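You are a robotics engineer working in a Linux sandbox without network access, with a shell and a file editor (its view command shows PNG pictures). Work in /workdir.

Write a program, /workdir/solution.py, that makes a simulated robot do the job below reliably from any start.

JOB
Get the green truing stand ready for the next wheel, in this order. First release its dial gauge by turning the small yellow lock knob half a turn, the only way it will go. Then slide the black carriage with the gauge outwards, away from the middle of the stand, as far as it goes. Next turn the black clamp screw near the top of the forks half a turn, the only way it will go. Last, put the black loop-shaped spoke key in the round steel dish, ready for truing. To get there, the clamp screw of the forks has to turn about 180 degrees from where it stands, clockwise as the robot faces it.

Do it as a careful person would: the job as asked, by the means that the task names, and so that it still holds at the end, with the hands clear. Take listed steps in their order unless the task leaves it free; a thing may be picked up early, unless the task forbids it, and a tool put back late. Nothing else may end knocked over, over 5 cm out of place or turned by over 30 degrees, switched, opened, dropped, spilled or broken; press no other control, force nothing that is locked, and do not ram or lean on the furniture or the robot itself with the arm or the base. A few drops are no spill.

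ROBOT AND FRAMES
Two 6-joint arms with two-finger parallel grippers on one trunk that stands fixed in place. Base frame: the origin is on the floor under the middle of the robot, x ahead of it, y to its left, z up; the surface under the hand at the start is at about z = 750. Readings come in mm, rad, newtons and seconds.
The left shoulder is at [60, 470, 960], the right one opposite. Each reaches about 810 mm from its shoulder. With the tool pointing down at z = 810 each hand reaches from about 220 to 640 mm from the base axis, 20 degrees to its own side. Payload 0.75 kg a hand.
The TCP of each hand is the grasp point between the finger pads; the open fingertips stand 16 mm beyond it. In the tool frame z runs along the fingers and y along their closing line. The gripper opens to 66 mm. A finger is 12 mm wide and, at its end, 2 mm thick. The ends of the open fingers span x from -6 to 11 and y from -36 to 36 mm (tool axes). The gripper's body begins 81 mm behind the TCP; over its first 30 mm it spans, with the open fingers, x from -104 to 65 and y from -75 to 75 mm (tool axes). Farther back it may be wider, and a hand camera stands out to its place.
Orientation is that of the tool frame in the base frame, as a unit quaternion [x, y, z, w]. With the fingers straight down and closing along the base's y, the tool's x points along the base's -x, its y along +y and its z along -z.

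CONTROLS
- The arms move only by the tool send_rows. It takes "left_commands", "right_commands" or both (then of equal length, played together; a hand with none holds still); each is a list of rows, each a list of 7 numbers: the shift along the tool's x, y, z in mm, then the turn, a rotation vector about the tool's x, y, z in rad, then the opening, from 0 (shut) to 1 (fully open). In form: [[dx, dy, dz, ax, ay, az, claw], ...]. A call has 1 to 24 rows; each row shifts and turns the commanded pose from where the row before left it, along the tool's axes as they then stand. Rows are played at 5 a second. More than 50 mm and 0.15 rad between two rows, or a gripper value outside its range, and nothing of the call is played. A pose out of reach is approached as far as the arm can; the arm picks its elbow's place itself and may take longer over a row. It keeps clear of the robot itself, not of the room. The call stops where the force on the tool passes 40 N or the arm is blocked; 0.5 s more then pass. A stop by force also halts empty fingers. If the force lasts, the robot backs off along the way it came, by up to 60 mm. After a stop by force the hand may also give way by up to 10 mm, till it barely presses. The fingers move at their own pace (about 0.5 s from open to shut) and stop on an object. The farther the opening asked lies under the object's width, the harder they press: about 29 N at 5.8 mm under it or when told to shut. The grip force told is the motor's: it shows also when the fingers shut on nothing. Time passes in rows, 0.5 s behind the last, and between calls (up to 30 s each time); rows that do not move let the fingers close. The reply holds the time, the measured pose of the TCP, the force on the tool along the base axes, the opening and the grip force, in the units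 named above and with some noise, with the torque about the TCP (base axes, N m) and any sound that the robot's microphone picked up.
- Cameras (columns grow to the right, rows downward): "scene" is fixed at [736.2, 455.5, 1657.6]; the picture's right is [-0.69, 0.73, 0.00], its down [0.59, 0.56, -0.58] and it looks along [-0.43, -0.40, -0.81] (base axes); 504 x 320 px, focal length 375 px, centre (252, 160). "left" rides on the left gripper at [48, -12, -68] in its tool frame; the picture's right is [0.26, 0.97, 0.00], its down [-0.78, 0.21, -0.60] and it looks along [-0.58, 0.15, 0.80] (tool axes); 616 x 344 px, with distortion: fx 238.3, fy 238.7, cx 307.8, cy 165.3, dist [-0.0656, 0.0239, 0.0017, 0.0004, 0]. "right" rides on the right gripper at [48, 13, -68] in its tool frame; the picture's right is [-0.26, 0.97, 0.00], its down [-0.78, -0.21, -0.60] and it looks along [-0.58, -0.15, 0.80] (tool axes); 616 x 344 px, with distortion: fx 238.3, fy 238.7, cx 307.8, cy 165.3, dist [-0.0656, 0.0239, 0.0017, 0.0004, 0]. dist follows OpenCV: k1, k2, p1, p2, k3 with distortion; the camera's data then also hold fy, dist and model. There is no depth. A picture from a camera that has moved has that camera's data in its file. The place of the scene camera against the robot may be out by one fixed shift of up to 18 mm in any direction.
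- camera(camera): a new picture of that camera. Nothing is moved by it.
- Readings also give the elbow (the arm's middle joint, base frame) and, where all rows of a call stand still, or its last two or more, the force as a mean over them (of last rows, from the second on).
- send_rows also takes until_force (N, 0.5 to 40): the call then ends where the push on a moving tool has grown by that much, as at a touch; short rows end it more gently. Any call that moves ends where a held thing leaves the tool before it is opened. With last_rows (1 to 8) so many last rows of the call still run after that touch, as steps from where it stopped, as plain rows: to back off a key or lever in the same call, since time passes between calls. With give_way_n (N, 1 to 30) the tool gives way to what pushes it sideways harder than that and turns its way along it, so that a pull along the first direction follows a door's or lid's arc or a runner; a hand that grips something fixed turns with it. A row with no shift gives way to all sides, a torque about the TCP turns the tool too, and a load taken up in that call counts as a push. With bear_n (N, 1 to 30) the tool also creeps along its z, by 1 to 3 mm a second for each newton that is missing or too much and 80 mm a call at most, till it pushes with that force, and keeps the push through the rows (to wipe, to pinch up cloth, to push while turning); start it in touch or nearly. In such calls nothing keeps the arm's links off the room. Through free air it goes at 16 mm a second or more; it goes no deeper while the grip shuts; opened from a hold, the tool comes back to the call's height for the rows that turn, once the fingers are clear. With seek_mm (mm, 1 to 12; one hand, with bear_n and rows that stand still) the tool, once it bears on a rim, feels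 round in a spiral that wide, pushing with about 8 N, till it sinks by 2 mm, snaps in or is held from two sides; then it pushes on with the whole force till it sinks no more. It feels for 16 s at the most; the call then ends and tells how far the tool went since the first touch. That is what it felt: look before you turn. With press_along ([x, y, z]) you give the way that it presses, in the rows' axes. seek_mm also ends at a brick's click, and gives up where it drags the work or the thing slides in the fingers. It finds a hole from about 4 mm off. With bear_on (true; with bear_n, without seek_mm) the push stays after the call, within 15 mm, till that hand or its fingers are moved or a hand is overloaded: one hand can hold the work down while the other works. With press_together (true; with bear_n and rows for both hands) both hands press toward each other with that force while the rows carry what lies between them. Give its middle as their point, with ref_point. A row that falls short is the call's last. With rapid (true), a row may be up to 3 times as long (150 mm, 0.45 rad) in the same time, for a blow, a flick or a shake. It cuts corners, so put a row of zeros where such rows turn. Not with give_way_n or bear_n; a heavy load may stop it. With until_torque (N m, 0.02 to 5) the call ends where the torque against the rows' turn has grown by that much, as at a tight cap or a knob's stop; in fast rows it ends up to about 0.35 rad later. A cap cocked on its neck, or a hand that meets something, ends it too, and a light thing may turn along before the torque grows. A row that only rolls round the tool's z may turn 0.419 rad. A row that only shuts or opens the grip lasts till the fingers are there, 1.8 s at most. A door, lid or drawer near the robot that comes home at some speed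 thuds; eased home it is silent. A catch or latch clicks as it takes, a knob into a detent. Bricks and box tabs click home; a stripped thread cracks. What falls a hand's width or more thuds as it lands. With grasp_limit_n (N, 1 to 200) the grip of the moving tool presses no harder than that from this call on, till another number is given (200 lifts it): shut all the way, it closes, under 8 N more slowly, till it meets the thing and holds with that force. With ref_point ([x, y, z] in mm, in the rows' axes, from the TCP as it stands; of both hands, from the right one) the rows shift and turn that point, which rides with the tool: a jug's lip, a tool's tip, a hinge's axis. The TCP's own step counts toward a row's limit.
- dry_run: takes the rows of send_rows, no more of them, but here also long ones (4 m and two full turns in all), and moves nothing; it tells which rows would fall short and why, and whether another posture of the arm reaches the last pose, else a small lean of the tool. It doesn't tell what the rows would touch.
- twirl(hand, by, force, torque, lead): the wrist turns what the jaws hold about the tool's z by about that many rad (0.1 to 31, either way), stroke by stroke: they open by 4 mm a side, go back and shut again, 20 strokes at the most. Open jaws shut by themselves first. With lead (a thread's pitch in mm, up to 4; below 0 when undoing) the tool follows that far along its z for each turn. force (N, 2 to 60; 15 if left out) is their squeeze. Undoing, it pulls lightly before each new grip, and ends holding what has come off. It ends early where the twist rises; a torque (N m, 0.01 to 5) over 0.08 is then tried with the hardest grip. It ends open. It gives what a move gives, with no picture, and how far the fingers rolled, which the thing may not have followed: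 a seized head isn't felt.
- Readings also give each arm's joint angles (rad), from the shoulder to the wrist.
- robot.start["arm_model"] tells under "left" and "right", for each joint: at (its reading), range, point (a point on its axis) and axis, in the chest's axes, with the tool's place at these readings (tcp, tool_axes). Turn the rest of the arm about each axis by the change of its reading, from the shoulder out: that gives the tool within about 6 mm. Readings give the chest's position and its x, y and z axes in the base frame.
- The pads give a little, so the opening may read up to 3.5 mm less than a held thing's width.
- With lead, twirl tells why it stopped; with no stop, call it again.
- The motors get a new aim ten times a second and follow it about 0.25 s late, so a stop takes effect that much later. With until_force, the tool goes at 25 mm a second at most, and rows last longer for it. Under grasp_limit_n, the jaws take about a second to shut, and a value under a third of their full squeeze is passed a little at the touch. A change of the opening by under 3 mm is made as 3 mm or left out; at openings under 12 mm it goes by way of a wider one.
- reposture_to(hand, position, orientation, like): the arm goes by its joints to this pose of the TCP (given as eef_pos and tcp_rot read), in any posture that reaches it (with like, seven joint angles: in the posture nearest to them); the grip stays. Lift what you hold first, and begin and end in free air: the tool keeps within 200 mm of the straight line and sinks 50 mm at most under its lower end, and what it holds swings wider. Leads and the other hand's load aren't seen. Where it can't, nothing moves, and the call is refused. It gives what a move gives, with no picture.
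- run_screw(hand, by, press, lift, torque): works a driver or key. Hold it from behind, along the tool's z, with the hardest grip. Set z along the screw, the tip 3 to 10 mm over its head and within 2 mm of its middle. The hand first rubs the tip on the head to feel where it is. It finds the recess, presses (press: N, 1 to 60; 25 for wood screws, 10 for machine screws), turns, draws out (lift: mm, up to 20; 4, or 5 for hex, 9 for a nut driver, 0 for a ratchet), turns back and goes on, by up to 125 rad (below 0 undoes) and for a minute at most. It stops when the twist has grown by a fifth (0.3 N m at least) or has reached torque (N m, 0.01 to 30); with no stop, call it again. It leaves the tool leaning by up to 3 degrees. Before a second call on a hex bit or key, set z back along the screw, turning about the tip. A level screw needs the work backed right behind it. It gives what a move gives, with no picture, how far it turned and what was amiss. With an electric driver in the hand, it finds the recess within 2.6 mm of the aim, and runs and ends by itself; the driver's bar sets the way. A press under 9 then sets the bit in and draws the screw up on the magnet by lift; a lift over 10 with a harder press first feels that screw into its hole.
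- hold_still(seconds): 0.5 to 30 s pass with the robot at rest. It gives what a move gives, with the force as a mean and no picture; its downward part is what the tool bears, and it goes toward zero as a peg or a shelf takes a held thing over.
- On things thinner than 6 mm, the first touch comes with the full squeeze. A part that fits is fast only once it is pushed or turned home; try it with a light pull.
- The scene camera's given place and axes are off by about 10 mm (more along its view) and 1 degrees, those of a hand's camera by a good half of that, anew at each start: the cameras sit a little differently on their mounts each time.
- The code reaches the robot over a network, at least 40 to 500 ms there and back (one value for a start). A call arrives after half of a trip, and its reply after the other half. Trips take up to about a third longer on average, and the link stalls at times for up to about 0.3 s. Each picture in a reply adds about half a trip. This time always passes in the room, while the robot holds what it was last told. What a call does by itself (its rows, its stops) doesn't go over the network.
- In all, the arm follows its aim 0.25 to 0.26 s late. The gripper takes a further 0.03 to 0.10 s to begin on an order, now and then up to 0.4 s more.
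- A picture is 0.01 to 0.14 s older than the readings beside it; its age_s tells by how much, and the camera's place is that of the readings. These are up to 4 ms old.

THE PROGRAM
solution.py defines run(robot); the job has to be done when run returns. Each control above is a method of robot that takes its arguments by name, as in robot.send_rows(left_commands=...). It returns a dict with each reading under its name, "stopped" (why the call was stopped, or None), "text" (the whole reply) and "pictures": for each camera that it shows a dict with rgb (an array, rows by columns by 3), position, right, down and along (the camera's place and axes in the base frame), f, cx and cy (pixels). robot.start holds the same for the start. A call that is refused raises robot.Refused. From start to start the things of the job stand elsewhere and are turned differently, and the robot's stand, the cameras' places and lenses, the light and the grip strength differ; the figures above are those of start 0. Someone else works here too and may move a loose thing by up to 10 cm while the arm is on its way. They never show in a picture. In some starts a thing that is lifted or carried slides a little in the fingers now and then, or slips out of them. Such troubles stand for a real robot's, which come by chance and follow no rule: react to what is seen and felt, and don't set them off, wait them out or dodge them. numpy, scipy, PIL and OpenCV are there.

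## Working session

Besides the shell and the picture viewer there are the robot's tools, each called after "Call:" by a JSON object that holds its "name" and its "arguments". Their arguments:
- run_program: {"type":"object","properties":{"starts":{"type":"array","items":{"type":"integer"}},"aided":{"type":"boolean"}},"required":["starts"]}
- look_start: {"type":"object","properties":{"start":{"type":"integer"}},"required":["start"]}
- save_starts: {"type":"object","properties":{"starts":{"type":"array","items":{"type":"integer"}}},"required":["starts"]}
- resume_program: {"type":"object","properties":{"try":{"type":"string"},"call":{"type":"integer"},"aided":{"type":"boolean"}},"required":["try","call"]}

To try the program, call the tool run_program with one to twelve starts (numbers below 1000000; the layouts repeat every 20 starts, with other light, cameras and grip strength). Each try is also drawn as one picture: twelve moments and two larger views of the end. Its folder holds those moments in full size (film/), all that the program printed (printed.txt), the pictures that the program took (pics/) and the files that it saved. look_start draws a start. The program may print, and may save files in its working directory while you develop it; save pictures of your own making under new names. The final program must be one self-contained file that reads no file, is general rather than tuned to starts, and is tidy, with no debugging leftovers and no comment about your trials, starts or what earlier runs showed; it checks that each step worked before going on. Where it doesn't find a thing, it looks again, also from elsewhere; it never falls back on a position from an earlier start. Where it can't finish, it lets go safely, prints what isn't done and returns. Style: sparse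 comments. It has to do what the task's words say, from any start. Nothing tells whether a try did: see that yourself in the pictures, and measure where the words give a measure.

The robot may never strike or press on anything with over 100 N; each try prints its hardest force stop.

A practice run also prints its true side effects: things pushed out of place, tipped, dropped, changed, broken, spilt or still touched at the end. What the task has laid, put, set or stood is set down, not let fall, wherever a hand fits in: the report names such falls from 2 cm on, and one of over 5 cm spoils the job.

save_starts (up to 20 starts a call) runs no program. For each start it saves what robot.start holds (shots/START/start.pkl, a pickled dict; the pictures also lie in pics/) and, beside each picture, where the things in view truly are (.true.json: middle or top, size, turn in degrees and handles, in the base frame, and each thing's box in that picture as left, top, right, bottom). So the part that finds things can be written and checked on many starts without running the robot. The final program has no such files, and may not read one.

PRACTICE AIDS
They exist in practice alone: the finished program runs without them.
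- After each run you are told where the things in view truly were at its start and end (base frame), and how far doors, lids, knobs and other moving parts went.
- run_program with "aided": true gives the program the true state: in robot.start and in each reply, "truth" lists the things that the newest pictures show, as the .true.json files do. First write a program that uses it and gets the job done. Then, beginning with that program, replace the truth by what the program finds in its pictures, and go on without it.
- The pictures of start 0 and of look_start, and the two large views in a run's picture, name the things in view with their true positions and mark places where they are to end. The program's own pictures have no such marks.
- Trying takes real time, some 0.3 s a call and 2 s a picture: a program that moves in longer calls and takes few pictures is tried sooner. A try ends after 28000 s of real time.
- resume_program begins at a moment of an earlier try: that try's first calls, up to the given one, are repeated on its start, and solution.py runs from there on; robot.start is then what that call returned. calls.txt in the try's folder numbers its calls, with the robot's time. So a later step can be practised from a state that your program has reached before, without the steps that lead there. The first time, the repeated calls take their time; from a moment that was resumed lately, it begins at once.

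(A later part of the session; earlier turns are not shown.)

Call:
{"name": "run_program", "arguments": {"starts": [60,61,64,67,69,72,75,77,78,79], "aided": true}}

```text
start 60: the program ran to its end; ended at 88 s after 65 calls; force stops 0; side effects: none; picture: runs/024_start60/film.png
truly, at the start (base frame, mm): lock knob of the gauge middle [431.0, 58.0, 781.0], turned to 180.0 degrees (shut 0.0, open 180.0); gauge carriage middle [431.0, 23.0, 837.0], slid to 0.0 (shut 0.0, open 40.0); clamp screw of the forks middle [395.0, -100.0, 940.0], turned to 0.0 degrees (shut 0.0, open 1080.0); spoke key middle [313.0, 150.0, 754.0], turned -46.0 degrees; steel parts dish middle [519.0, 311.0, 771.0], turned -156.0 degrees; moving fork middle [437.0, -100.0, 954.0], slid to 0.0 (shut 0.0, open 7.0); gauge plunger middle [483.0, 21.0, 863.0], slid to -0.0 (shut 0.0, open 8.0); truing stand middle [500.0, -65.0, 879.0], turned -180.0 degrees
truly, at the end (base frame, mm): lock knob of the gauge middle [431.0, 58.0, 781.0], turned to 180.0 degrees (shut 0.0, open 180.0); gauge carriage middle [431.0, 23.0, 837.0], slid to 0.0 (shut 0.0, open 40.0); clamp screw of the forks middle [395.0, -100.0, 940.0], turned to 0.0 degrees (shut 0.0, open 1080.0); spoke key middle [517.0, 310.0, 768.0], turned -23.0 degrees; steel parts dish middle [519.0, 311.0, 771.0], turned -156.0 degrees; moving fork middle [437.0, -100.0, 954.0], slid to 0.0 (shut 0.0, open 7.0); truing stand middle [500.0, -65.0, 879.0], turned -180.0 degrees; spoke 2 anticlockwise of the valve hole middle [627.0, -517.0, 862.0], turned to -0.0 degrees (shut 0.0, open 25.0)
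truly, parts that move: lock knob of the gauge turns from 0 (shut) to 180 (open) degrees: 180 at the start, 180 to 180 on the way, 180 at the end; gauge carriage slides from 0 (shut) to 40 (open) mm: 0 at the start, 0 to 0 on the way, 0 at the end; clamp screw of the forks turns from 0 (shut) to 1080 (open) degrees: 0 at the start, 0 to 0 on the way, 0 at the end; moving fork slides from 0 (shut) to 7 (open) mm: 0 at the start, 0 to 0 on the way, 0 at the end; gauge plunger slides from 0 (shut) to 8 (open) mm: -0 at the start, -0 to -0 on the way, -0 at the end; spoke 4 anticlockwise of the valve hole turns from 0 (shut) to 25 (open) degrees: -0 at the start, -0 to -0 on the way, -0 at the end; gauge needle turns from -5 (shut) to 600 (open) degrees: -0 at the start, -0 to -0 on the way, -0 at the end; spoke 2 anticlockwise of the valve hole turns from 0 (shut) to 25 (open) degrees: -0 at the start, -0 to -0 on the way, -0 at the end

start 61: the program ran to its end; ended at 82 s after 58 calls; force stops 0; side effects: none; picture: runs/024_start61/film.png
truly, at the start (base frame, mm): lock knob of the gauge middle [431.0, 58.0, 781.0], turned to 180.0 degrees (shut 0.0, open 180.0); gauge carriage middle [431.0, 23.0, 837.0], slid to 0.0 (shut 0.0, open 40.0); clamp screw of the forks middle [395.0, -100.0, 940.0], turned to 0.0 degrees (shut 0.0, open 1080.0); spoke key middle [432.0, 293.0, 754.0], turned -67.0 degrees; steel parts dish middle [570.0, 343.0, 771.0], turned 166.0 degrees; moving fork middle [437.0, -100.0, 954.0], slid to 0.0 (shut 0.0, open 7.0); gauge plunger middle [483.0, 21.0, 863.0], slid to -0.0 (shut 0.0, open 8.0); truing stand middle [500.0, -65.0, 879.0], turned 180.0 degrees
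truly, at the end (base frame, mm): lock knob of the gauge middle [431.0, 58.0, 781.0], turned to 180.0 degrees (shut 0.0, open 180.0); gauge carriage middle [431.0, 23.0, 837.0], slid to 0.0 (shut 0.0, open 40.0); clamp screw of the forks middle [395.0, -100.0, 940.0], turned to 0.0 degrees (shut 0.0, open 1080.0); spoke key middle [567.0, 343.0, 768.0], turned -43.0 degrees; steel parts dish middle [570.0, 343.0, 771.0], turned 166.0 degrees; moving fork middle [437.0, -100.0, 954.0], slid to 0.0 (shut 0.0, open 7.0); truing stand middle [500.0, -65.0, 879.0], turned 180.0 degrees; spoke 2 anticlockwise of the valve hole middle [627.0, -517.0, 862.0], turned to -0.0 degrees (shut 0.0, open 25.0); spoke 4 anticlockwise of the valve hole middle [628.0, -533.0, 867.0], turned to -0.0 degrees (shut 0.0, open 25.0); spoke 28 anticlockwise of the valve hole middle [653.0, -461.0, 846.0], turned to -0.0 degrees (shut 0.0, open 25.0)
truly, parts that move: lock knob of the gauge turns from 0 (shut) to 180 (open) degrees: 180 at the start, 180 to 180 on the way, 180 at the end; gauge carriage slides from 0 (shut) to 40 (open) mm: 0 at the start, 0 to 0 on the way, 0 at the end; clamp screw of the forks turns from 0 (shut) to 1080 (open) degrees: 0 at the start, 0 to 0 on the way, 0 at the end; moving fork slides from 0 (shut) to 7 (open) mm: 0 at the start, 0 to 0 on the way, 0 at the end; gauge plunger slides from 0 (shut) to 8 (open) mm: -0 at the start, -0 to -0 on the way, -0 at the end; spoke 4 anticlockwise of the valve hole turns from 0 (shut) to 25 (open) degrees: -0 at the start, -0 to -0 on the way, -0 at the end; spoke 2 anticlockwise of the valve hole turns from 0 (shut) to 25 (open) degrees: -0 at the start, -0 to -0 on the way, -0 at the end; spoke 28 anticlockwise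 of the valve hole turns from 0 (shut) to 25 (open) degrees: -0 at the start, -0 to -0 on the way, -0 at the end

start 64: the program ran to its end; ended at 81 s after 60 calls; force stops 0; side effects: none; picture: runs/024_start64/film.png
truly, at the start (base frame, mm): lock knob of the gauge middle [431.0, 8.0, 781.0], turned to 180.0 degrees (shut 0.0, open 180.0); gauge carriage middle [431.0, -27.0, 837.0], slid to 0.0 (shut 0.0, open 40.0); clamp screw of the forks middle [395.0, -150.0, 940.0], turned to 0.0 degrees (shut 0.0, open 1080.0); spoke key middle [463.0, 119.0, 754.0], turned -80.0 degrees; steel parts dish middle [531.0, 264.0, 771.0], turned 60.0 degrees; moving fork middle [437.0, -150.0, 954.0], slid to 0.0 (shut 0.0, open 7.0); gauge plunger middle [483.0, -29.0, 863.0], slid to -0.0 (shut 0.0, open 8.0); truing stand middle [500.0, -115.0, 879.0], turned 180.0 degrees
truly, at the end (base frame, mm): lock knob of the gauge middle [431.0, 8.0, 781.0], turned to 180.0 degrees (shut 0.0, open 180.0); gauge carriage middle [431.0, -27.0, 837.0], slid to 0.0 (shut 0.0, open 40.0); clamp screw of the forks middle [395.0, -150.0, 940.0], turned to 0.0 degrees (shut 0.0, open 1080.0); spoke key middle [529.0, 261.0, 768.0], turned -23.0 degrees; steel parts dish middle [531.0, 264.0, 771.0], turned 60.0 degrees; moving fork middle [437.0, -150.0, 954.0], slid to 0.0 (shut 0.0, open 7.0); truing stand middle [500.0, -115.0, 879.0], turned 180.0 degrees
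truly, parts that move: lock knob of the gauge turns from 0 (shut) to 180 (open) degrees: 180 at the start, 180 to 180 on the way, 180 at the end; gauge carriage slides from 0 (shut) to 40 (open) mm: 0 at the start, 0 to 0 on the way, 0 at the end; clamp screw of the forks turns from 0 (shut) to 1080 (open) degrees: 0 at the start, 0 to 0 on the way, 0 at the end; moving fork slides from 0 (shut) to 7 (open) mm: 0 at the start, 0 to 0 on the way, 0 at the end; gauge plunger slides from 0 (shut) to 8 (open) mm: -0 at the start, -0 to -0 on the way, -0 at the end; gauge needle turns from -5 (shut) to 600 (open) degrees: -0 at the start, -0 to -0 on the way, -0 at the end

start 67: the program ran to its end; ended at 110 s after 63 calls; force stops 0; side effects: none; picture: runs/024_start67/film.png
truly, at the start (base frame, mm): lock knob of the gauge middle [431.0, 58.0, 781.0], turned to 180.0 degrees (shut 0.0, open 180.0); gauge carriage middle [431.0, 23.0, 837.0], slid to 0.0 (shut 0.0, open 40.0); clamp screw of the forks middle [395.0, -100.0, 940.0], turned to 0.0 degrees (shut 0.0, open 1080.0); spoke key middle [307.0, 60.0, 754.0], turned -140.0 degrees; steel parts dish middle [555.0, 324.0, 771.0], turned -165.0 degrees; moving fork middle [437.0, -100.0, 954.0], slid to 0.0 (shut 0.0, open 7.0); gauge plunger middle [483.0, 21.0, 863.0], slid to -0.0 (shut 0.0, open 8.0); truing stand middle [500.0, -65.0, 879.0], turned 180.0 degrees
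truly, at the end (base frame, mm): lock knob of the gauge middle [431.0, 58.0, 781.0], turned to 180.0 degrees (shut 0.0, open 180.0); gauge carriage middle [431.0, 23.0, 837.0], slid to 0.0 (shut 0.0, open 40.0); clamp screw of the forks middle [395.0, -100.0, 940.0], turned to 0.0 degrees (shut 0.0, open 1080.0); spoke key middle [554.0, 320.0, 768.0], turned -49.0 degrees; steel parts dish middle [555.0, 324.0, 771.0], turned -164.0 degrees; moving fork middle [437.0, -100.0, 954.0], slid to 0.0 (shut 0.0, open 7.0); gauge plunger middle [483.0, 21.0, 863.0], slid to -0.0 (shut 0.0, open 8.0); truing stand middle [500.0, -65.0, 879.0], turned 180.0 degrees; spoke 2 anticlockwise of the valve hole middle [627.0, -517.0, 862.0], turned to -0.0 degrees (shut 0.0, open 25.0); spoke 4 anticlockwise of the valve hole middle [628.0, -533.0, 867.0], turned to -0.0 degrees (shut 0.0, open 25.0); spoke 28 anticlockwise of the valve hole middle [653.0, -461.0, 846.0], turned to -0.0 degrees (shut 0.0, open 25.0)
truly, parts that move: lock knob of the gauge turns from 0 (shut) to 180 (open) degrees: 180 at the start, 180 to 180 on the way, 180 at the end; gauge carriage slides from 0 (shut) to 40 (open) mm: 0 at the start, 0 to 0 on the way, 0 at the end; clamp screw of the forks turns from 0 (shut) to 1080 (open) degrees: 0 at the start, 0 to 0 on the way, 0 at the end; moving fork slides from 0 (shut) to 7 (open) mm: 0 at the start, 0 to 0 on the way, 0 at the end; gauge plunger slides from 0 (shut) to 8 (open) mm: -0 at the start, -0 to -0 on the way, -0 at the end; gauge needle turns from -5 (shut) to 600 (open) degrees: -0 at the start, -0 to -0 on the way, -0 at the end; spoke 2 anticlockwise of the valve hole turns from 0 (shut) to 25 (open) degrees: -0 at the start, -0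 to -0 on the way, -0 at the end; spoke 4 anticlockwise of the valve hole turns from 0 (shut) to 25 (open) degrees: -0 at the start, -0 to -0 on the way, -0 at the end

start 69: the program ran to its end; ended at 104 s after 67 calls; force stops 0; side effects: none; picture: runs/024_start69/film.png
truly, at the start (base frame, mm): lock knob of the gauge middle [431.0, 8.0, 781.0], turned to 180.0 degrees (shut 0.0, open 180.0); gauge carriage middle [431.0, -27.0, 837.0], slid to 0.0 (shut 0.0, open 40.0); clamp screw of the forks middle [395.0, -150.0, 940.0], turned to 0.0 degrees (shut 0.0, open 1080.0); spoke key middle [235.0, 120.0, 754.0], turned 28.0 degrees; steel parts dish middle [480.0, 295.0, 771.0], turned 107.0 degrees; moving fork middle [437.0, -150.0, 954.0], slid to 0.0 (shut 0.0, open 7.0); gauge plunger middle [483.0, -29.0, 863.0], slid to -0.0 (shut 0.0, open 8.0); truing stand middle [500.0, -115.0, 879.0], turned 180.0 degrees
truly, at the end (base frame, mm): lock knob of the gauge middle [431.0, 8.0, 781.0], turned to 180.0 degrees (shut 0.0, open 180.0); gauge carriage middle [431.0, -27.0, 837.0], slid to 0.0 (shut 0.0, open 40.0); clamp screw of the forks middle [395.0, -150.0, 940.0], turned to 0.0 degrees (shut 0.0, open 1080.0); spoke key middle [479.0, 293.0, 768.0], turned -16.0 degrees; steel parts dish middle [480.0, 295.0, 771.0], turned 107.0 degrees; moving fork middle [437.0, -150.0, 954.0], slid to 0.0 (shut 0.0, open 7.0); truing stand middle [500.0, -115.0, 879.0], turned 180.0 degrees
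truly, parts that move: lock knob of the gauge turns from 0 (shut) to 180 (open) degrees: 180 at the start, 180 to 180 on the way, 180 at the end; gauge carriage slides from 0 (shut) to 40 (open) mm: 0 at the start, 0 to 0 on the way, 0 at the end; clamp screw of the forks turns from 0 (shut) to 1080 (open) degrees: 0 at the start, 0 to 0 on the way, 0 at the end; moving fork slides from 0 (shut) to 7 (open) mm: 0 at the start, 0 to 0 on the way, 0 at the end; gauge plunger slides from 0 (shut) to 8 (open) mm: -0 at the start, -0 to -0 on the way, -0 at the end; gauge needle turns from -5 (shut) to 600 (open) degrees: -0 at the start, -0 to -0 on the way, -0 at the end

start 72: the program ran to its end; ended at 85 s after 62 calls; force stops 0; side effects: none; picture: runs/024_start72/film.png
truly, at the start (base frame, mm): lock knob of the gauge middle [431.0, -42.0, 781.0], turned to 180.0 degrees (shut 0.0, open 180.0); gauge carriage middle [431.0, -77.0, 837.0], slid to 0.0 (shut 0.0, open 40.0); clamp screw of the forks middle [395.0, -200.0, 940.0], turned to 0.0 degrees (shut 0.0, open 1080.0); spoke key middle [372.0, 136.0, 754.0], turned 87.0 degrees; steel parts dish middle [588.0, 177.0, 771.0], turned 108.0 degrees; moving fork middle [437.0, -200.0, 954.0], slid to 0.0 (shut 0.0, open 7.0); gauge plunger middle [483.0, -79.0, 863.0], slid to -0.0 (shut 0.0, open 8.0); truing stand middle [500.0, -165.0, 879.0], turned 180.0 degrees
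truly, at the end (base frame, mm): lock knob of the gauge middle [431.0, -42.0, 781.0], turned to 180.0 degrees (shut 0.0, open 180.0); gauge carriage middle [431.0, -77.0, 837.0], slid to 0.0 (shut 0.0, open 40.0); clamp screw of the forks middle [395.0, -200.0, 940.0], turned to 0.0 degrees (shut 0.0, open 1080.0); spoke key middle [586.0, 176.0, 768.0], turned 114.0 degrees; steel parts dish middle [588.0, 177.0, 771.0], turned 108.0 degrees; moving fork middle [437.0, -200.0, 954.0], slid to 0.0 (shut 0.0, open 7.0); truing stand middle [500.0, -165.0, 879.0], turned 180.0 degrees
truly, parts that move: lock knob of the gauge turns from 0 (shut) to 180 (open) degrees: 180 at the start, 180 to 180 on the way, 180 at the end; gauge carriage slides from 0 (shut) to 40 (open) mm: 0 at the start, 0 to 0 on the way, 0 at the end; clamp screw of the forks turns from 0 (shut) to 1080 (open) degrees: 0 at the start, 0 to 0 on the way, 0 at the end; moving fork slides from 0 (shut) to 7 (open) mm: 0 at the start, 0 to 0 on the way, 0 at the end; gauge plunger slides from 0 (shut) to 8 (open) mm: -0 at the start, -0 to -0 on the way, -0 at the end; gauge needle turns from -5 (shut) to 600 (open) degrees: -0 at the start, -0 to -0 on the way, -0 at the end

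start 75: the program ran to its end; ended at 110 s after 68 calls; force stops 0; side effects: none; picture: runs/024_start75/film.png
truly, at the start (base frame, mm): lock knob of the gauge middle [431.0, 58.0, 781.0], turned to 180.0 degrees (shut 0.0, open 180.0); gauge carriage middle [431.0, 23.0, 837.0], slid to 0.0 (shut 0.0, open 40.0); clamp screw of the forks middle [395.0, -100.0, 940.0], turned to 0.0 degrees (shut 0.0, open 1080.0); spoke key middle [234.0, 114.0, 754.0], turned -123.0 degrees; steel parts dish middle [576.0, 283.0, 771.0], turned -69.0 degrees; moving fork middle [437.0, -100.0, 954.0], slid to 0.0 (shut 0.0, open 7.0); gauge plunger middle [483.0, 21.0, 863.0], slid to -0.0 (shut 0.0, open 8.0); truing stand middle [500.0, -65.0, 879.0], turned 180.0 degrees
truly, at the end (base frame, mm): lock knob of the gauge middle [431.0, 58.0, 781.0], turned to 180.0 degrees (shut 0.0, open 180.0); gauge carriage middle [431.0, 23.0, 837.0], slid to 0.0 (shut 0.0, open 40.0); clamp screw of the forks middle [395.0, -100.0, 940.0], turned to 0.0 degrees (shut 0.0, open 1080.0); spoke key middle [581.0, 284.0, 768.0], turned -49.0 degrees; steel parts dish middle [576.0, 283.0, 771.0], turned -69.0 degrees; moving fork middle [437.0, -100.0, 954.0], slid to 0.0 (shut 0.0, open 7.0); truing stand middle [500.0, -65.0, 879.0], turned 180.0 degrees; spoke 2 anticlockwise of the valve hole middle [627.0, -517.0, 862.0], turned to -0.0 degrees (shut 0.0, open 25.0); spoke 4 anticlockwise of the valve hole middle [628.0, -533.0, 867.0], turned to -0.0 degrees (shut 0.0, open 25.0)
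truly, parts that move: lock knob of the gauge turns from 0 (shut) to 180 (open) degrees: 180 at the start, 180 to 180 on the way, 180 at the end; gauge carriage slides from 0 (shut) to 40 (open) mm: 0 at the start, 0 to 0 on the way, 0 at the end; clamp screw of the forks turns from 0 (shut) to 1080 (open) degrees: 0 at the start, 0 to 0 on the way, 0 at the end; moving fork slides from 0 (shut) to 7 (open) mm: 0 at the start, 0 to 0 on the way, 0 at the end; gauge plunger slides from 0 (shut) to 8 (open) mm: -0 at the start, -0 to -0 on the way, -0 at the end; spoke 2 anticlockwise of the valve hole turns from 0 (shut) to 25 (open) degrees: -0 at the start, -0 to -0 on the way, -0 at the end; spoke 4 anticlockwise of the valve hole turns from 0 (shut) to 25 (open) degrees: -0 at the start, -0 to -0 on the way, -0 at the end; spoke 28 anticlockwise of the valve hole turns from 0 (shut) to 25 (open) degrees: -0 at the start, -0 to -0 on the way, -0 at the end

start 77: the program ran to its end; ended at 99 s after 61 calls; force stops 0; side effects: none; picture: runs/024_start77/film.png
truly, at the start (base frame, mm): lock knob of the gauge middle [481.0, 58.0, 781.0], turned to 180.0 degrees (shut 0.0, open 180.0); gauge carriage middle [481.0, 23.0, 837.0], slid to 0.0 (shut 0.0, open 40.0); clamp screw of the forks middle [445.0, -100.0, 940.0], turned to 0.0 degrees (shut 0.0, open 1080.0); spoke key middle [430.0, 316.0, 754.0], turned -42.0 degrees; steel parts dish middle [626.0, 219.0, 771.0], turned -19.0 degrees; moving fork middle [487.0, -100.0, 954.0], slid to 0.0 (shut 0.0, open 7.0); truing stand middle [550.0, -65.0, 879.0], turned -180.0 degrees
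truly, at the end (base frame, mm): lock knob of the gauge middle [481.0, 58.0, 781.0], turned to 180.0 degrees (shut 0.0, open 180.0); gauge carriage middle [481.0, 23.0, 837.0], slid to 0.0 (shut 0.0, open 40.0); clamp screw of the forks middle [445.0, -100.0, 940.0], turned to 0.0 degrees (shut 0.0, open 1080.0); spoke key middle [620.0, 218.0, 768.0], turned -22.0 degrees; steel parts dish middle [626.0, 219.0, 771.0], turned -19.0 degrees; moving fork middle [487.0, -100.0, 954.0], slid to 0.0 (shut 0.0, open 7.0)
truly, parts that move: lock knob of the gauge turns from 0 (shut) to 180 (open) degrees: 180 at the start, 180 to 180 on the way, 180 at the end; gauge carriage slides from 0 (shut) to 40 (open) mm: 0 at the start, 0 to 0 on the way, 0 at the end; clamp screw of the forks turns from 0 (shut) to 1080 (open) degrees: 0 at the start, 0 to 0 on the way, 0 at the end; moving fork slides from 0 (shut) to 7 (open) mm: 0 at the start, 0 to 0 on the way, 0 at the end; gauge plunger slides from 0 (shut) to 8 (open) mm: -0 at the start, -0 to -0 on the way, -0 at the end

start 78: the program ran to its end; ended at 98 s after 61 calls; force stops 0; side effects: none; picture: runs/024_start78/film.png
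truly, at the start (base frame, mm): lock knob of the gauge middle [481.0, 8.0, 781.0], turned to 180.0 degrees (shut 0.0, open 180.0); gauge carriage middle [481.0, -27.0, 837.0], slid to 0.0 (shut 0.0, open 40.0); clamp screw of the forks middle [445.0, -150.0, 940.0], turned to 0.0 degrees (shut 0.0, open 1080.0); spoke key middle [294.0, 78.0, 754.0], turned -154.0 degrees; steel parts dish middle [601.0, 258.0, 771.0], turned -26.0 degrees; moving fork middle [487.0, -150.0, 954.0], slid to 0.0 (shut 0.0, open 7.0); gauge plunger middle [533.0, -29.0, 863.0], slid to -0.0 (shut 0.0, open 8.0); truing stand middle [550.0, -115.0, 879.0], turned -180.0 degrees
truly, at the end (base frame, mm): lock knob of the gauge middle [481.0, 8.0, 781.0], turned to 180.0 degrees (shut 0.0, open 180.0); gauge carriage middle [481.0, -27.0, 837.0], slid to 0.0 (shut 0.0, open 40.0); clamp screw of the forks middle [445.0, -150.0, 940.0], turned to 0.0 degrees (shut 0.0, open 1080.0); spoke key middle [601.0, 253.0, 768.0], turned -174.0 degrees; steel parts dish middle [601.0, 258.0, 771.0], turned -25.0 degrees; moving fork middle [487.0, -150.0, 954.0], slid to 0.0 (shut 0.0, open 7.0); truing stand middle [550.0, -115.0, 879.0], turned -180.0 degrees
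truly, parts that move: lock knob of the gauge turns from 0 (shut) to 180 (open) degrees: 180 at the start, 180 to 180 on the way, 180 at the end; gauge carriage slides from 0 (shut) to 40 (open) mm: 0 at the start, 0 to 0 on the way, 0 at the end; clamp screw of the forks turns from 0 (shut) to 1080 (open) degrees: 0 at the start, 0 to 0 on the way, 0 at the end; moving fork slides from 0 (shut) to 7 (open) mm: 0 at the start, 0 to 0 on the way, 0 at the end; gauge plunger slides from 0 (shut) to 8 (open) mm: -0 at the start, -0 to -0 on the way, -0 at the end; gauge needle turns from -5 (shut) to 600 (open) degrees: -0 at the start, -0 to -0 on the way, -0 at the end

start 79: the program ran to its end; ended at 97 s after 59 calls; force stops 0; side effects: none; picture: runs/024_start79/film.png
truly, at the start (base frame, mm): lock knob of the gauge middle [481.0, 8.0, 781.0], turned to 180.0 degrees (shut 0.0, open 180.0); gauge carriage middle [481.0, -27.0, 837.0], slid to 0.0 (shut 0.0, open 40.0); clamp screw of the forks middle [445.0, -150.0, 940.0], turned to 0.0 degrees (shut 0.0, open 1080.0); spoke key middle [424.0, 148.0, 754.0], turned -96.0 degrees; steel parts dish middle [562.0, 141.0, 771.0], turned 7.0 degrees; moving fork middle [487.0, -150.0, 954.0], slid to 0.0 (shut 0.0, open 7.0); truing stand middle [550.0, -115.0, 879.0], turned 180.0 degrees
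truly, at the end (base frame, mm): lock knob of the gauge middle [481.0, 8.0, 781.0], turned to 180.0 degrees (shut 0.0, open 180.0); gauge carriage middle [481.0, -27.0, 837.0], slid to 0.0 (shut 0.0, open 40.0); clamp screw of the forks middle [445.0, -150.0, 940.0], turned to 0.0 degrees (shut 0.0, open 1080.0); spoke key middle [557.0, 140.0, 768.0], turned -59.0 degrees; steel parts dish middle [562.0, 141.0, 771.0], turned 7.0 degrees; moving fork middle [487.0, -150.0, 954.0], slid to 0.0 (shut 0.0, open 7.0); truing stand middle [550.0, -115.0, 879.0], turned 180.0 degrees
truly, parts that move: lock knob of the gauge turns from 0 (shut) to 180 (open) degrees: 180 at the start, 180 to 180 on the way, 180 at the end; gauge carriage slides from 0 (shut) to 40 (open) mm: 0 at the start, 0 to 0 on the way, 0 at the end; clamp screw of the forks turns from 0 (shut) to 1080 (open) degrees: 0 at the start, 0 to 0 on the way, 0 at the end; moving fork slides from 0 (shut) to 7 (open) mm: 0 at the start, 0 to 0 on the way, 0 at the end; gauge needle turns from -5 (shut) to 600 (open) degrees: -0 at the start, -0 to -0 on the way, -0 at the end; gauge plunger slides from 0 (shut) to 8 (open) mm: -0 at the start, -0 to -0 on the way, -0 at the end
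```

```bash
cd /workdir && python final.py && wc -l solution.py && sed -n 1,420p solution.py
```

```text
unused []
undefined ['why']
1368 lines; longest 120
1367 solution.py
"""Readies the truing stand: lock knob, carriage, clamp screw, then the spoke key into the dish.

The arm's readings are corrected by fitting outlines of the things to the hand cameras' pictures.
Lengths are in mm; a pose is a position and a rotation matrix.
"""
from contextlib import suppress
from functools import cache, partial

import cv2
import numpy as np
from scipy import ndimage
from scipy.spatial.transform import Rotation as Rot

X, Y, Z = np.eye(3)


def unit(v):
    v = np.asarray(v, float)
    return v / np.linalg.norm(v)


def rot(v):
    return Rot.from_rotvec(np.asarray(v, float)).as_matrix()


def rotvec(R):
    return Rot.from_matrix(R).as_rotvec()


def frame(z, y):
    z = unit(z)
    y = unit(np.asarray(y, float) - np.dot(y, z) * z)
    return np.column_stack([np.cross(y, z), y, z])


def gap(a, b):
    """The shift and turn that lead from pose a to pose b."""
    return np.r_[b[0] - a[0], rotvec(b[1] @ a[1].T)]


def damped_inverse(J):
    weight = np.array([1, 1, 1, 200, 200, 200.0])
    J = J * weight[:, None]
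    return J.T @ np.linalg.inv(J @ J.T + 25 * np.eye(6)) * weight


class Chain:
    """The kinematics of one arm."""

    def __init__(self, start, hand):
        m = start["arm_model"][hand]
        self.at = np.array(m["at"], float)
        self.range = np.array(m["range"], float)
        C = np.array(start["chest axes"], float).T
        o = np.array(start["chest position"], float)
        self.point = np.array(m["point"], float) @ C.T + o
        self.axis = np.array(m["axis"], float) @ C.T
        self.tcp = C @ np.array(m["tcp"], float) + o
        self.R = Rot.from_matrix(C @ np.array(m["tool_axes"], float).T).as_matrix()
        self.live = [i for i in range(7) if np.linalg.norm(self.axis[i]) > 0.5]

    def fk(self, q):
        R, t = np.eye(3), np.zeros(3)
        pts, axes = [], []
        for i in self.live:
            a = unit(self.axis[i])
            pts.append(R @ self.point[i] + t)
            axes.append(R @ a)
            Ri = rot(a * (q[i] - self.at[i]))
            t = t + R @ (self.point[i] - Ri @ self.point[i])
            R = R @ Ri
        return R @ self.tcp + t, R @ self.R, np.array(pts), np.array(axes)

    def jacobian(self, q):
        p, _, pts, axes = self.fk(q)
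        return np.vstack([np.cross(axes, p - pts).T, axes.T])

    def ik(self, p, R, q0):
        q = np.array(q0, float)
        for _ in range(80):
            change = damped_inverse(self.jacobian(q)) @ gap(self.fk(q), (p, R))
            if np.abs(change).max() < 1e-5:
                break
            q[self.live] += change * min(1, 0.3 / np.abs(change).max())
            q = np.clip(q, self.range[:, 0], self.range[:, 1])
        return q


class View:
    """A picture with its camera; R and t (columns: right, down, along) may be refined."""

    def __init__(self, pic):
        self.rgb = np.asarray(pic["rgb"])
        self.h, self.w = self.rgb.shape[:2]
        self.t = np.array(pic["position"], float)
        self.R = Rot.from_matrix(np.column_stack([pic["right"], pic["down"], pic["along"]])).as_matrix()
        self.f = np.array([pic["f"], pic.get("fy", pic["f"])], float)
        self.c = np.array([pic["cx"], pic["cy"]], float)
        self.dist = np.array(pic.get("dist", np.zeros(5)), float)
        self.smooth = cv2.GaussianBlur(self.rgb.astype(np.float32), (0, 0), 0.8)
        self.covered = None
        self.maps = {}

    def bend(self, x, y):
        k1, k2, p1, p2, k3 = self.dist
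        r2 = np.minimum(x * x + y * y, 4.0)
        s = 1 + r2 * (k1 + r2 * (k2 + r2 * k3))
        return np.stack([x * s + 2 * p1 * x * y + p2 * (r2 + 2 * x * x),
                         y * s + p1 * (r2 + 2 * y * y) + 2 * p2 * x * y], -1)

    def project(self, P, R=None, t=None):
        Q = (np.asarray(P, float) - (self.t if t is None else t)) @ (self.R if R is None else R)
        z = np.maximum(Q[..., 2], 1.0)
        return self.bend(Q[..., 0] / z, Q[..., 1] / z) * self.f + self.c

    def rays(self, uv):
        goal = (np.asarray(uv, float) - self.c) / self.f
        xy = goal.copy()
        for _ in range(12):
            xy += goal - self.bend(xy[..., 0], xy[..., 1])
        return np.concatenate([xy, np.ones(xy.shape[:-1] + (1,))], -1) @ self.R.T

    def inside(self, uv, margin=0):
        return ((uv[..., 0] >= margin) & (uv[..., 0] <= self.w - 1 - margin)
                & (uv[..., 1] >= margin) & (uv[..., 1] <= self.h - 1 - margin))

    def sample(self, uv):
        m = uv.astype(np.float32)
        return cv2.remap(self.smooth, m[..., 0], m[..., 1], cv2.INTER_LINEAR, borderMode=cv2.BORDER_REPLICATE)

    def edge_map(self, cue, direction):
        """At half size: the nearness of an edge whose normal points in one of 16 directions."""
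        if (cue, direction) not in self.maps:
            n = np.array([np.cos(direction * np.pi / 8), np.sin(direction * np.pi / 8)])
            uv = np.stack(np.meshgrid(np.arange(0, self.w, 2), np.arange(0, self.h, 2)), -1)
            side = np.array([-n[1], n[0]])
            across = contrast(np.array(cue), self.sample(uv - 1.3 * n), self.sample(uv + 1.3 * n))
            along = contrast(np.array(PLAIN), self.sample(uv - 1.3 * side), self.sample(uv + 1.3 * side))
            edge = np.clip((across - 1.5 * along - 0.2) / 2, 0, 1).astype(np.float32)
            self.maps[cue, direction] = cv2.GaussianBlur(cv2.dilate(edge, np.ones((3, 3))), (0, 0), 0.8)
        return self.maps[cue, direction]


class Solid:
    """A convex body between two parallel polygons, grown by a radius; `cue` names its outline's contrast."""

    def __init__(self, cue, bottom, top, radius=0.0):
        self.cue, self.radius = cue, radius
        a, b = np.array(bottom, float), np.array(top, float)
        n = len(a)
        self.corners = np.vstack([a, b])
        self.centre = self.corners.mean(0)
        i = np.arange(n)
        j = (i + 1) % n
        cap = np.cross(a[1] - a[0], a[2] - a[1])
        normals = np.vstack([np.cross(a[j] - a, b - a), cap, cap])
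        anchors = np.vstack([a, a[0], b[0]])
        normals *= np.sign(((anchors - self.centre) * normals).sum(1))[:, None]
        self.normals = normals / np.linalg.norm(normals, axis=1)[:, None]
        self.offsets = (self.normals * anchors).sum(1)
        self.edges = np.vstack([np.c_[i, j, i, np.full(n, n)], np.c_[i + n, j + n, i, np.full(n, n + 1)],
                                np.c_[j, j + n, i, j]])

    def across(self, axis):
        """Drops the edges that run along an axis, as they tell little of a turn about it or a slide along it."""
        run = self.corners[self.edges[:, 0]] - self.corners[self.edges[:, 1]]
        self.edges = self.edges[np.abs(run @ axis) < 0.9 * np.linalg.norm(run, axis=1)]
        return self

    def outline(self, eye):
        front = self.normals @ eye > self.offsets
        return self.edges[front[self.edges[:, 2]] != front[self.edges[:, 3]], :2]

    def hides(self, P, eye, margin=0.0):
        den = (eye - P) @ self.normals.T
        s = (self.offsets + 0.7 * self.radius + margin - P @ self.normals.T) / np.where(np.abs(den) < 1e-9, 1e-9, den)
        enter = np.where(den < 0, s, -np.inf).max(1)
        leave = np.where(den >= 0, s, np.inf).min(1)
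        return (leave > np.maximum(enter, 0.001)) & (enter < 1)


SQUARE = np.array([(-1, -1), (1, -1), (1, 1), (-1, 1)])


def prism(cue, polygon, half, centre, axes, radius=0.0):
    flat = np.c_[polygon, np.zeros(len(polygon))] @ axes.T + centre
    return Solid(cue, flat - half * axes[:, 2], flat + half * axes[:, 2], radius)


def box(cue, xs, ys, zs, turn=(0, 0, 0), radius=0.0):
    span = np.array([xs, ys, zs], float)
    half = np.abs(span[:, 1] - span[:, 0]) / 2 - radius
    return prism(cue, half[:2] * SQUARE, half[2], span.mean(1), rot(turn), radius)


def rod(cue, centre, axis, radius, half, sides=16):
    a = (np.arange(sides) + 0.5) * 2 * np.pi / sides
    return prism(cue, radius * np.c_[np.cos(a), np.sin(a)], half, centre, frame(axis, np.roll(axis, 1)))


def tube(cue, a, b, radius):
    solid = prism(cue, 0.05 * SQUARE, np.linalg.norm(b - a) / 2, (a + b) / 2, frame(b - a, Z), radius)
    solid.edges = solid.edges[-4:]
    return solid


class Outline:
    """Points on the visible outlines of solids, as seen from the camera pose (R, t)."""

    def __init__(self, view, solids, R, t, step=4.0, margin=3):
        rows = []
        for k, s in enumerate(solids):
            if s.cue is None:
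                continue
            for a, b in s.outline(t):
                length = np.linalg.norm(s.corners[b] - s.corners[a])
                reach = np.linalg.norm((s.corners[a] + s.corners[b]) / 2 - t)
                n = int(np.clip(length * view.f[0] / reach / step, 1, 160 / step))
                trim = min(max(1.2 - s.radius, 0) / length, 0.3)
                rows += [(k, a, b, trim + (1 - 2 * trim) * (m + 0.5) / n) for m in range(n)]
        self.index, self.eye = np.array(rows).reshape(-1, 4), t
        P, T = self.points(solids)
        which = self.index[:, 0].astype(int)
        uv = view.project(P, R, t)
        keep = view.inside(uv, margin) & ((P - t) @ R[:, 2] > 0.45 * np.linalg.norm(P - t, axis=1))
        for k, s in enumerate(solids):
            keep &= ~(s.hides(P, t, 2.0 if s.cue is None else -0.05) & (which != k))
        if view.covered is not None:
            px = np.clip(uv, 0, [view.w - 1, view.h - 1]).astype(int)
            keep &= ~view.covered[px[:, 1], px[:, 0]]
        self.index, self.which, self.P, self.uv = self.index[keep], which[keep], P[keep], uv[keep]
        d = view.project(self.P + 0.01 * T[keep], R, t) - self.uv
        n = np.c_[d[:, 1], -d[:, 0]] / (np.linalg.norm(d, axis=1)[:, None] + 1e-12)
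        inward = self.P + 0.02 * (np.array([s.centre for s in solids])[self.which] - self.P)
        self.n = n * np.sign(((self.uv - view.project(inward, R, t)) * n).sum(1))[:, None]
        self.cue = np.array([s.cue or 0 for s in solids])[self.which]

    def directions(self):
        return np.round(np.arctan2(self.n[:, 1], self.n[:, 0]) * 8 / np.pi).astype(int) % 16

    def points(self, solids):
        which = self.index[:, 0].astype(int)
        first = np.cumsum([0] + [len(s.corners) for s in solids])[which]
        corners = np.vstack([s.corners for s in solids])
        A, B = (corners[first + self.index[:, c].astype(int)] for c in (1, 2))
        out = np.cross(B - A, A - self.eye)
        out *= np.sign((out * (A - np.array([s.centre for s in solids])[which])).sum(1))[:, None]
        out *= (np.array([s.radius for s in solids])[which] / (np.linalg.norm(out, axis=1) + 1e-9))[:, None]
        return A + (B - A) * self.index[:, 3:] + out, B - A


PLAIN, GREEN, YELLOW, GREY, BRIGHT, DARK = range(1, 7)


def contrast(cue, inner, outer):
    """Strength of the step from inner to outer colours; about 1 is a faint but clear edge."""
    a, b = inner.mean(-1) + 20, outer.mean(-1) + 20
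    light = (a - b) / np.sqrt(50 * (a + b))
    hue = (inner + 20) / a[..., None] - (outer + 20) / b[..., None]
    hue = hue * np.sqrt((a + b) / 200)[..., None]
    plain = np.sqrt(light ** 2 + 2 * (hue ** 2).sum(-1))
    green = 1.5 * (hue[..., 1] - hue[..., 0])
    yellow = hue[..., 0] - hue[..., 2]
    return np.select([cue == GREEN, cue == YELLOW, cue == GREY, cue == BRIGHT, cue == DARK],
                     [green, yellow, -yellow, light, np.where(light < 0.01, plain, plain / 3)], plain) / 0.04


def find_edges(view, line, reach):
    """Offset along each normal to the best edge within reach (px), and the trust in it."""
    s = np.arange(-reach - 1.5, reach + 1.6, 0.5)
    side = np.c_[-line.n[:, 1], line.n[:, 0]][:, None]
    uv = line.uv[:, None] + line.n[:, None] * s[None, :, None]
    c = sum(view.sample(uv + side * o) for o in (-1.2, 0, 1.2)) / 3
    G = contrast(line.cue[:, None], c[:, :-4], c[:, 4:])
    s = s[3:-3]
    mid = G[:, 1:-1]
    peaks = mid * ((mid >= G[:, 2:]) & (mid > G[:, :-2]))
    k = (np.sqrt(np.clip(peaks, 0, 9)) * np.exp(-(s / (reach + 0.5)) ** 2)).argmax(1)
    i = np.arange(len(k))
    a, b, c = G[i, k], G[i, k + 1], G[i, k + 2]
    return s[k] + 0.25 * np.clip((a - c) / (a - 2 * b + c - 1e-9), -1, 1), np.clip(peaks[i, k] - 0.6, 0, 1)


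def support(view, line):
    """For each outline point, how well it sits on an edge (0 to 1)."""
    if not len(line.uv):
        return np.zeros(0)
    d, w = find_edges(view, line, 2)
    return w * np.exp(-0.5 * (d / 0.9) ** 2)


class PoseFit:
    """Fits a camera pose to the outlines of solids, from a guess with errors about a pivot."""

    def __init__(self, view, solids, R, t, pivot, sigma_turn, sigma_shift):
        self.view, self.solids, self.R0, self.t0, self.pivot = view, solids, R, t, pivot
        self.sigma = np.r_[np.radians(sigma_turn) * np.ones(3), sigma_shift * np.ones(3)]
        self.rng = np.random.default_rng(0)

    def pose(self, x):
        x = x * self.sigma
        turn = rot(x[:3])
        return turn @ self.R0, self.pivot + turn @ (self.t0 - self.pivot) + x[3:]

    def project(self, P, x):
        return self.view.project(P, *self.pose(x))

    def jacobian(self, P, x):
        uv = self.project(P, x)
        return uv, np.stack([(self.project(P, x + 0.01 * e) - uv) / 0.01 for e in np.eye(6)], -1)

    def refine(self, x, reaches, step=4.0):
        for reach in reaches:
            line = Outline(self.view, self.solids, *self.pose(x), step)
            if len(line.uv) < 8:
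                break
            d, trust = find_edges(self.view, line, reach)
            J = np.einsum("na,nak->nk", line.n, self.jacobian(line.P, x)[1])
            dx = np.zeros(6)
            for scale in np.array([2, 1, 0.7, 0.5]) * max(reach / 2.5, 1):
                w = 0.3 * trust / (1 + ((d - J @ dx) / scale) ** 2) ** 2 / max(reach / 2.5, 1) ** 2
                dx = np.linalg.solve((J.T * w) @ J + np.eye(6), (J.T * w) @ d - x)
            x = x + dx
        return x

    def score(self, x):
        s = support(self.view, Outline(self.view, self.solids, *self.pose(x)))
        return s.sum() / (len(s) + 20)

    def candidates(self, draws, keep):
        """Slides the outline over the picture, for several poses drawn from the guess's errors."""
        view = self.view
        line = Outline(view, self.solids, self.R0, self.t0, 7.0)
        if len(line.uv) < 8:
            return []
        J = self.jacobian(line.P, np.zeros(6))[1].mean(0)
        spread = J @ J.T
        gain = J.T @ np.linalg.inv(spread)
        r = int(np.clip(1.6 * np.sqrt(spread.diagonal().max()), 3, 44))
        kinds, layer = np.unique(line.cue * 16 + line.directions(), return_inverse=True)
        pad = r + 20
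        maps = np.stack([np.pad(view.edge_map(k // 16, k % 16), pad, constant_values=0.3) for k in kinds])
        windows = np.lib.stride_tricks.sliding_window_view(maps, (2 * r + 1, 2 * r + 1), (1, 2))
        shifts = 2.0 * np.stack(np.meshgrid(np.arange(-r, r + 1), np.arange(-r, r + 1)), -1)
        cost = 0.008 * ((shifts @ gain.T) ** 2).sum(-1)
        found = []
        for k in range(draws):
            x = self.rng.normal(size=6) * (k > 0)
            x -= gain @ (J @ x)
            at = np.round(self.project(line.P, x) / 2).astype(int) + pad - r
            at = np.clip(at, 0, np.array(windows.shape[2:0:-1]) - 1)
            fit = windows[layer, at[:, 1], at[:, 0]].mean(0) - cost - 0.004 * x @ x
            best = np.unravel_index(fit.argmax(), fit.shape)
            found.append((fit[best], x + gain @ shifts[best]))
        return [x for _, x in sorted(found, key=lambda f: -f[0])[:keep]]

    def neighbours(self, x, count):
        """Poses around x whose outlines lie within a few pixels of its own."""
        line = Outline(self.view, self.solids, *self.pose(x), 7.0)
        if len(line.uv) < 8:
            return []
        J = np.einsum("na,nak->nk", line.n, self.jacobian(line.P, x)[1])
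        return list(self.rng.multivariate_normal(x, np.linalg.inv(J.T @ J / len(J) / 4 + np.eye(6)), count))

    def best_of(self, starts):
        tries = [self.refine(x, (6, 4, 3), 7.0) for x in starts]
        return max(tries, key=lambda x: self.score(x) - 0.003 * x @ x)

    def solve(self, draws=100, keep=6, rounds=1):
        x = self.best_of([np.zeros(6)] + self.candidates(draws, keep))
        for _ in range(rounds):
            x = self.best_of([x] + self.neighbours(x, 8))
        x = self.refine(x, (3, 2, 2))
        return (*self.pose(x), self.score(x))


def best_setting(view, shape, settings, play=1.0):
    """The setting of a moving part whose outline fits a located view best, and how well it does."""
    def score(setting):
        fit = PoseFit(view, shape(setting), view.R, view.t, view.t, 0.01, play)
        return fit.score(fit.refine(np.zeros(6), (4, 2), 2.0))

    step = settings[1] - settings[0]
    coarse = max(settings, key=score)
    fine = coarse + step * np.linspace(-1.2, 1.2, 9)
    scores = np.array([score(s) for s in fine])
    weight = np.exp((scores - scores.max()) / 0.02)
    return weight @ fine / weight.sum(), scores.max()


OPEN = 66.0
TIP_Z = 15.0


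def lattice(*spans, step=12.0):
    axes = [np.linspace(low, high, int((high - low) / step) + 2) for low, high in spans]
    return np.stack(np.meshgrid(*axes), -1).reshape(-1, 3)


def fingers(width, back=34.0):
    """The wedge-shaped ends of both fingers, in the tool frame."""
    def section(side, d):
        x0, x1 = -2.0 - 0.36 * d, 7.8 + 0.2 * d
        y0, y1 = width / 2 + 0.1 * d, width / 2 + 1.85 + 0.436 * d
        return [(x, side * y, TIP_Z - d) for x, y in ((x0, y0), (x1, y0), (x1, y1), (x0, y1))]
    return [Solid(DARK, section(side, back), section(side, 0)) for side in (-1, 1)]


def find_mount(view, width, R, t):
    """The camera's true pose in the tool frame, near the given (R, t), and how well the fingers then fit."""
    solids = fingers(width)
    for finger in solids:
        finger.edges = finger.edges[4:]
    line = Outline(view, solids, R, t, 7.0)
    shifts = lattice(*[(-21, 21)] * 3, step=1.5)
    at = np.round(view.project(line.P - shifts[:, None], R, t) / 2).astype(int)
    at = np.clip(at, 0, [view.w // 2 - 1, view.h // 2 - 1])
    match = sum(view.edge_map(DARK, way)[at[:, k, 1], at[:, k, 0]] for k, way in enumerate(line.directions()))
    found = []
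    for place in t + shifts[np.argsort(-match)[:16]]:
```

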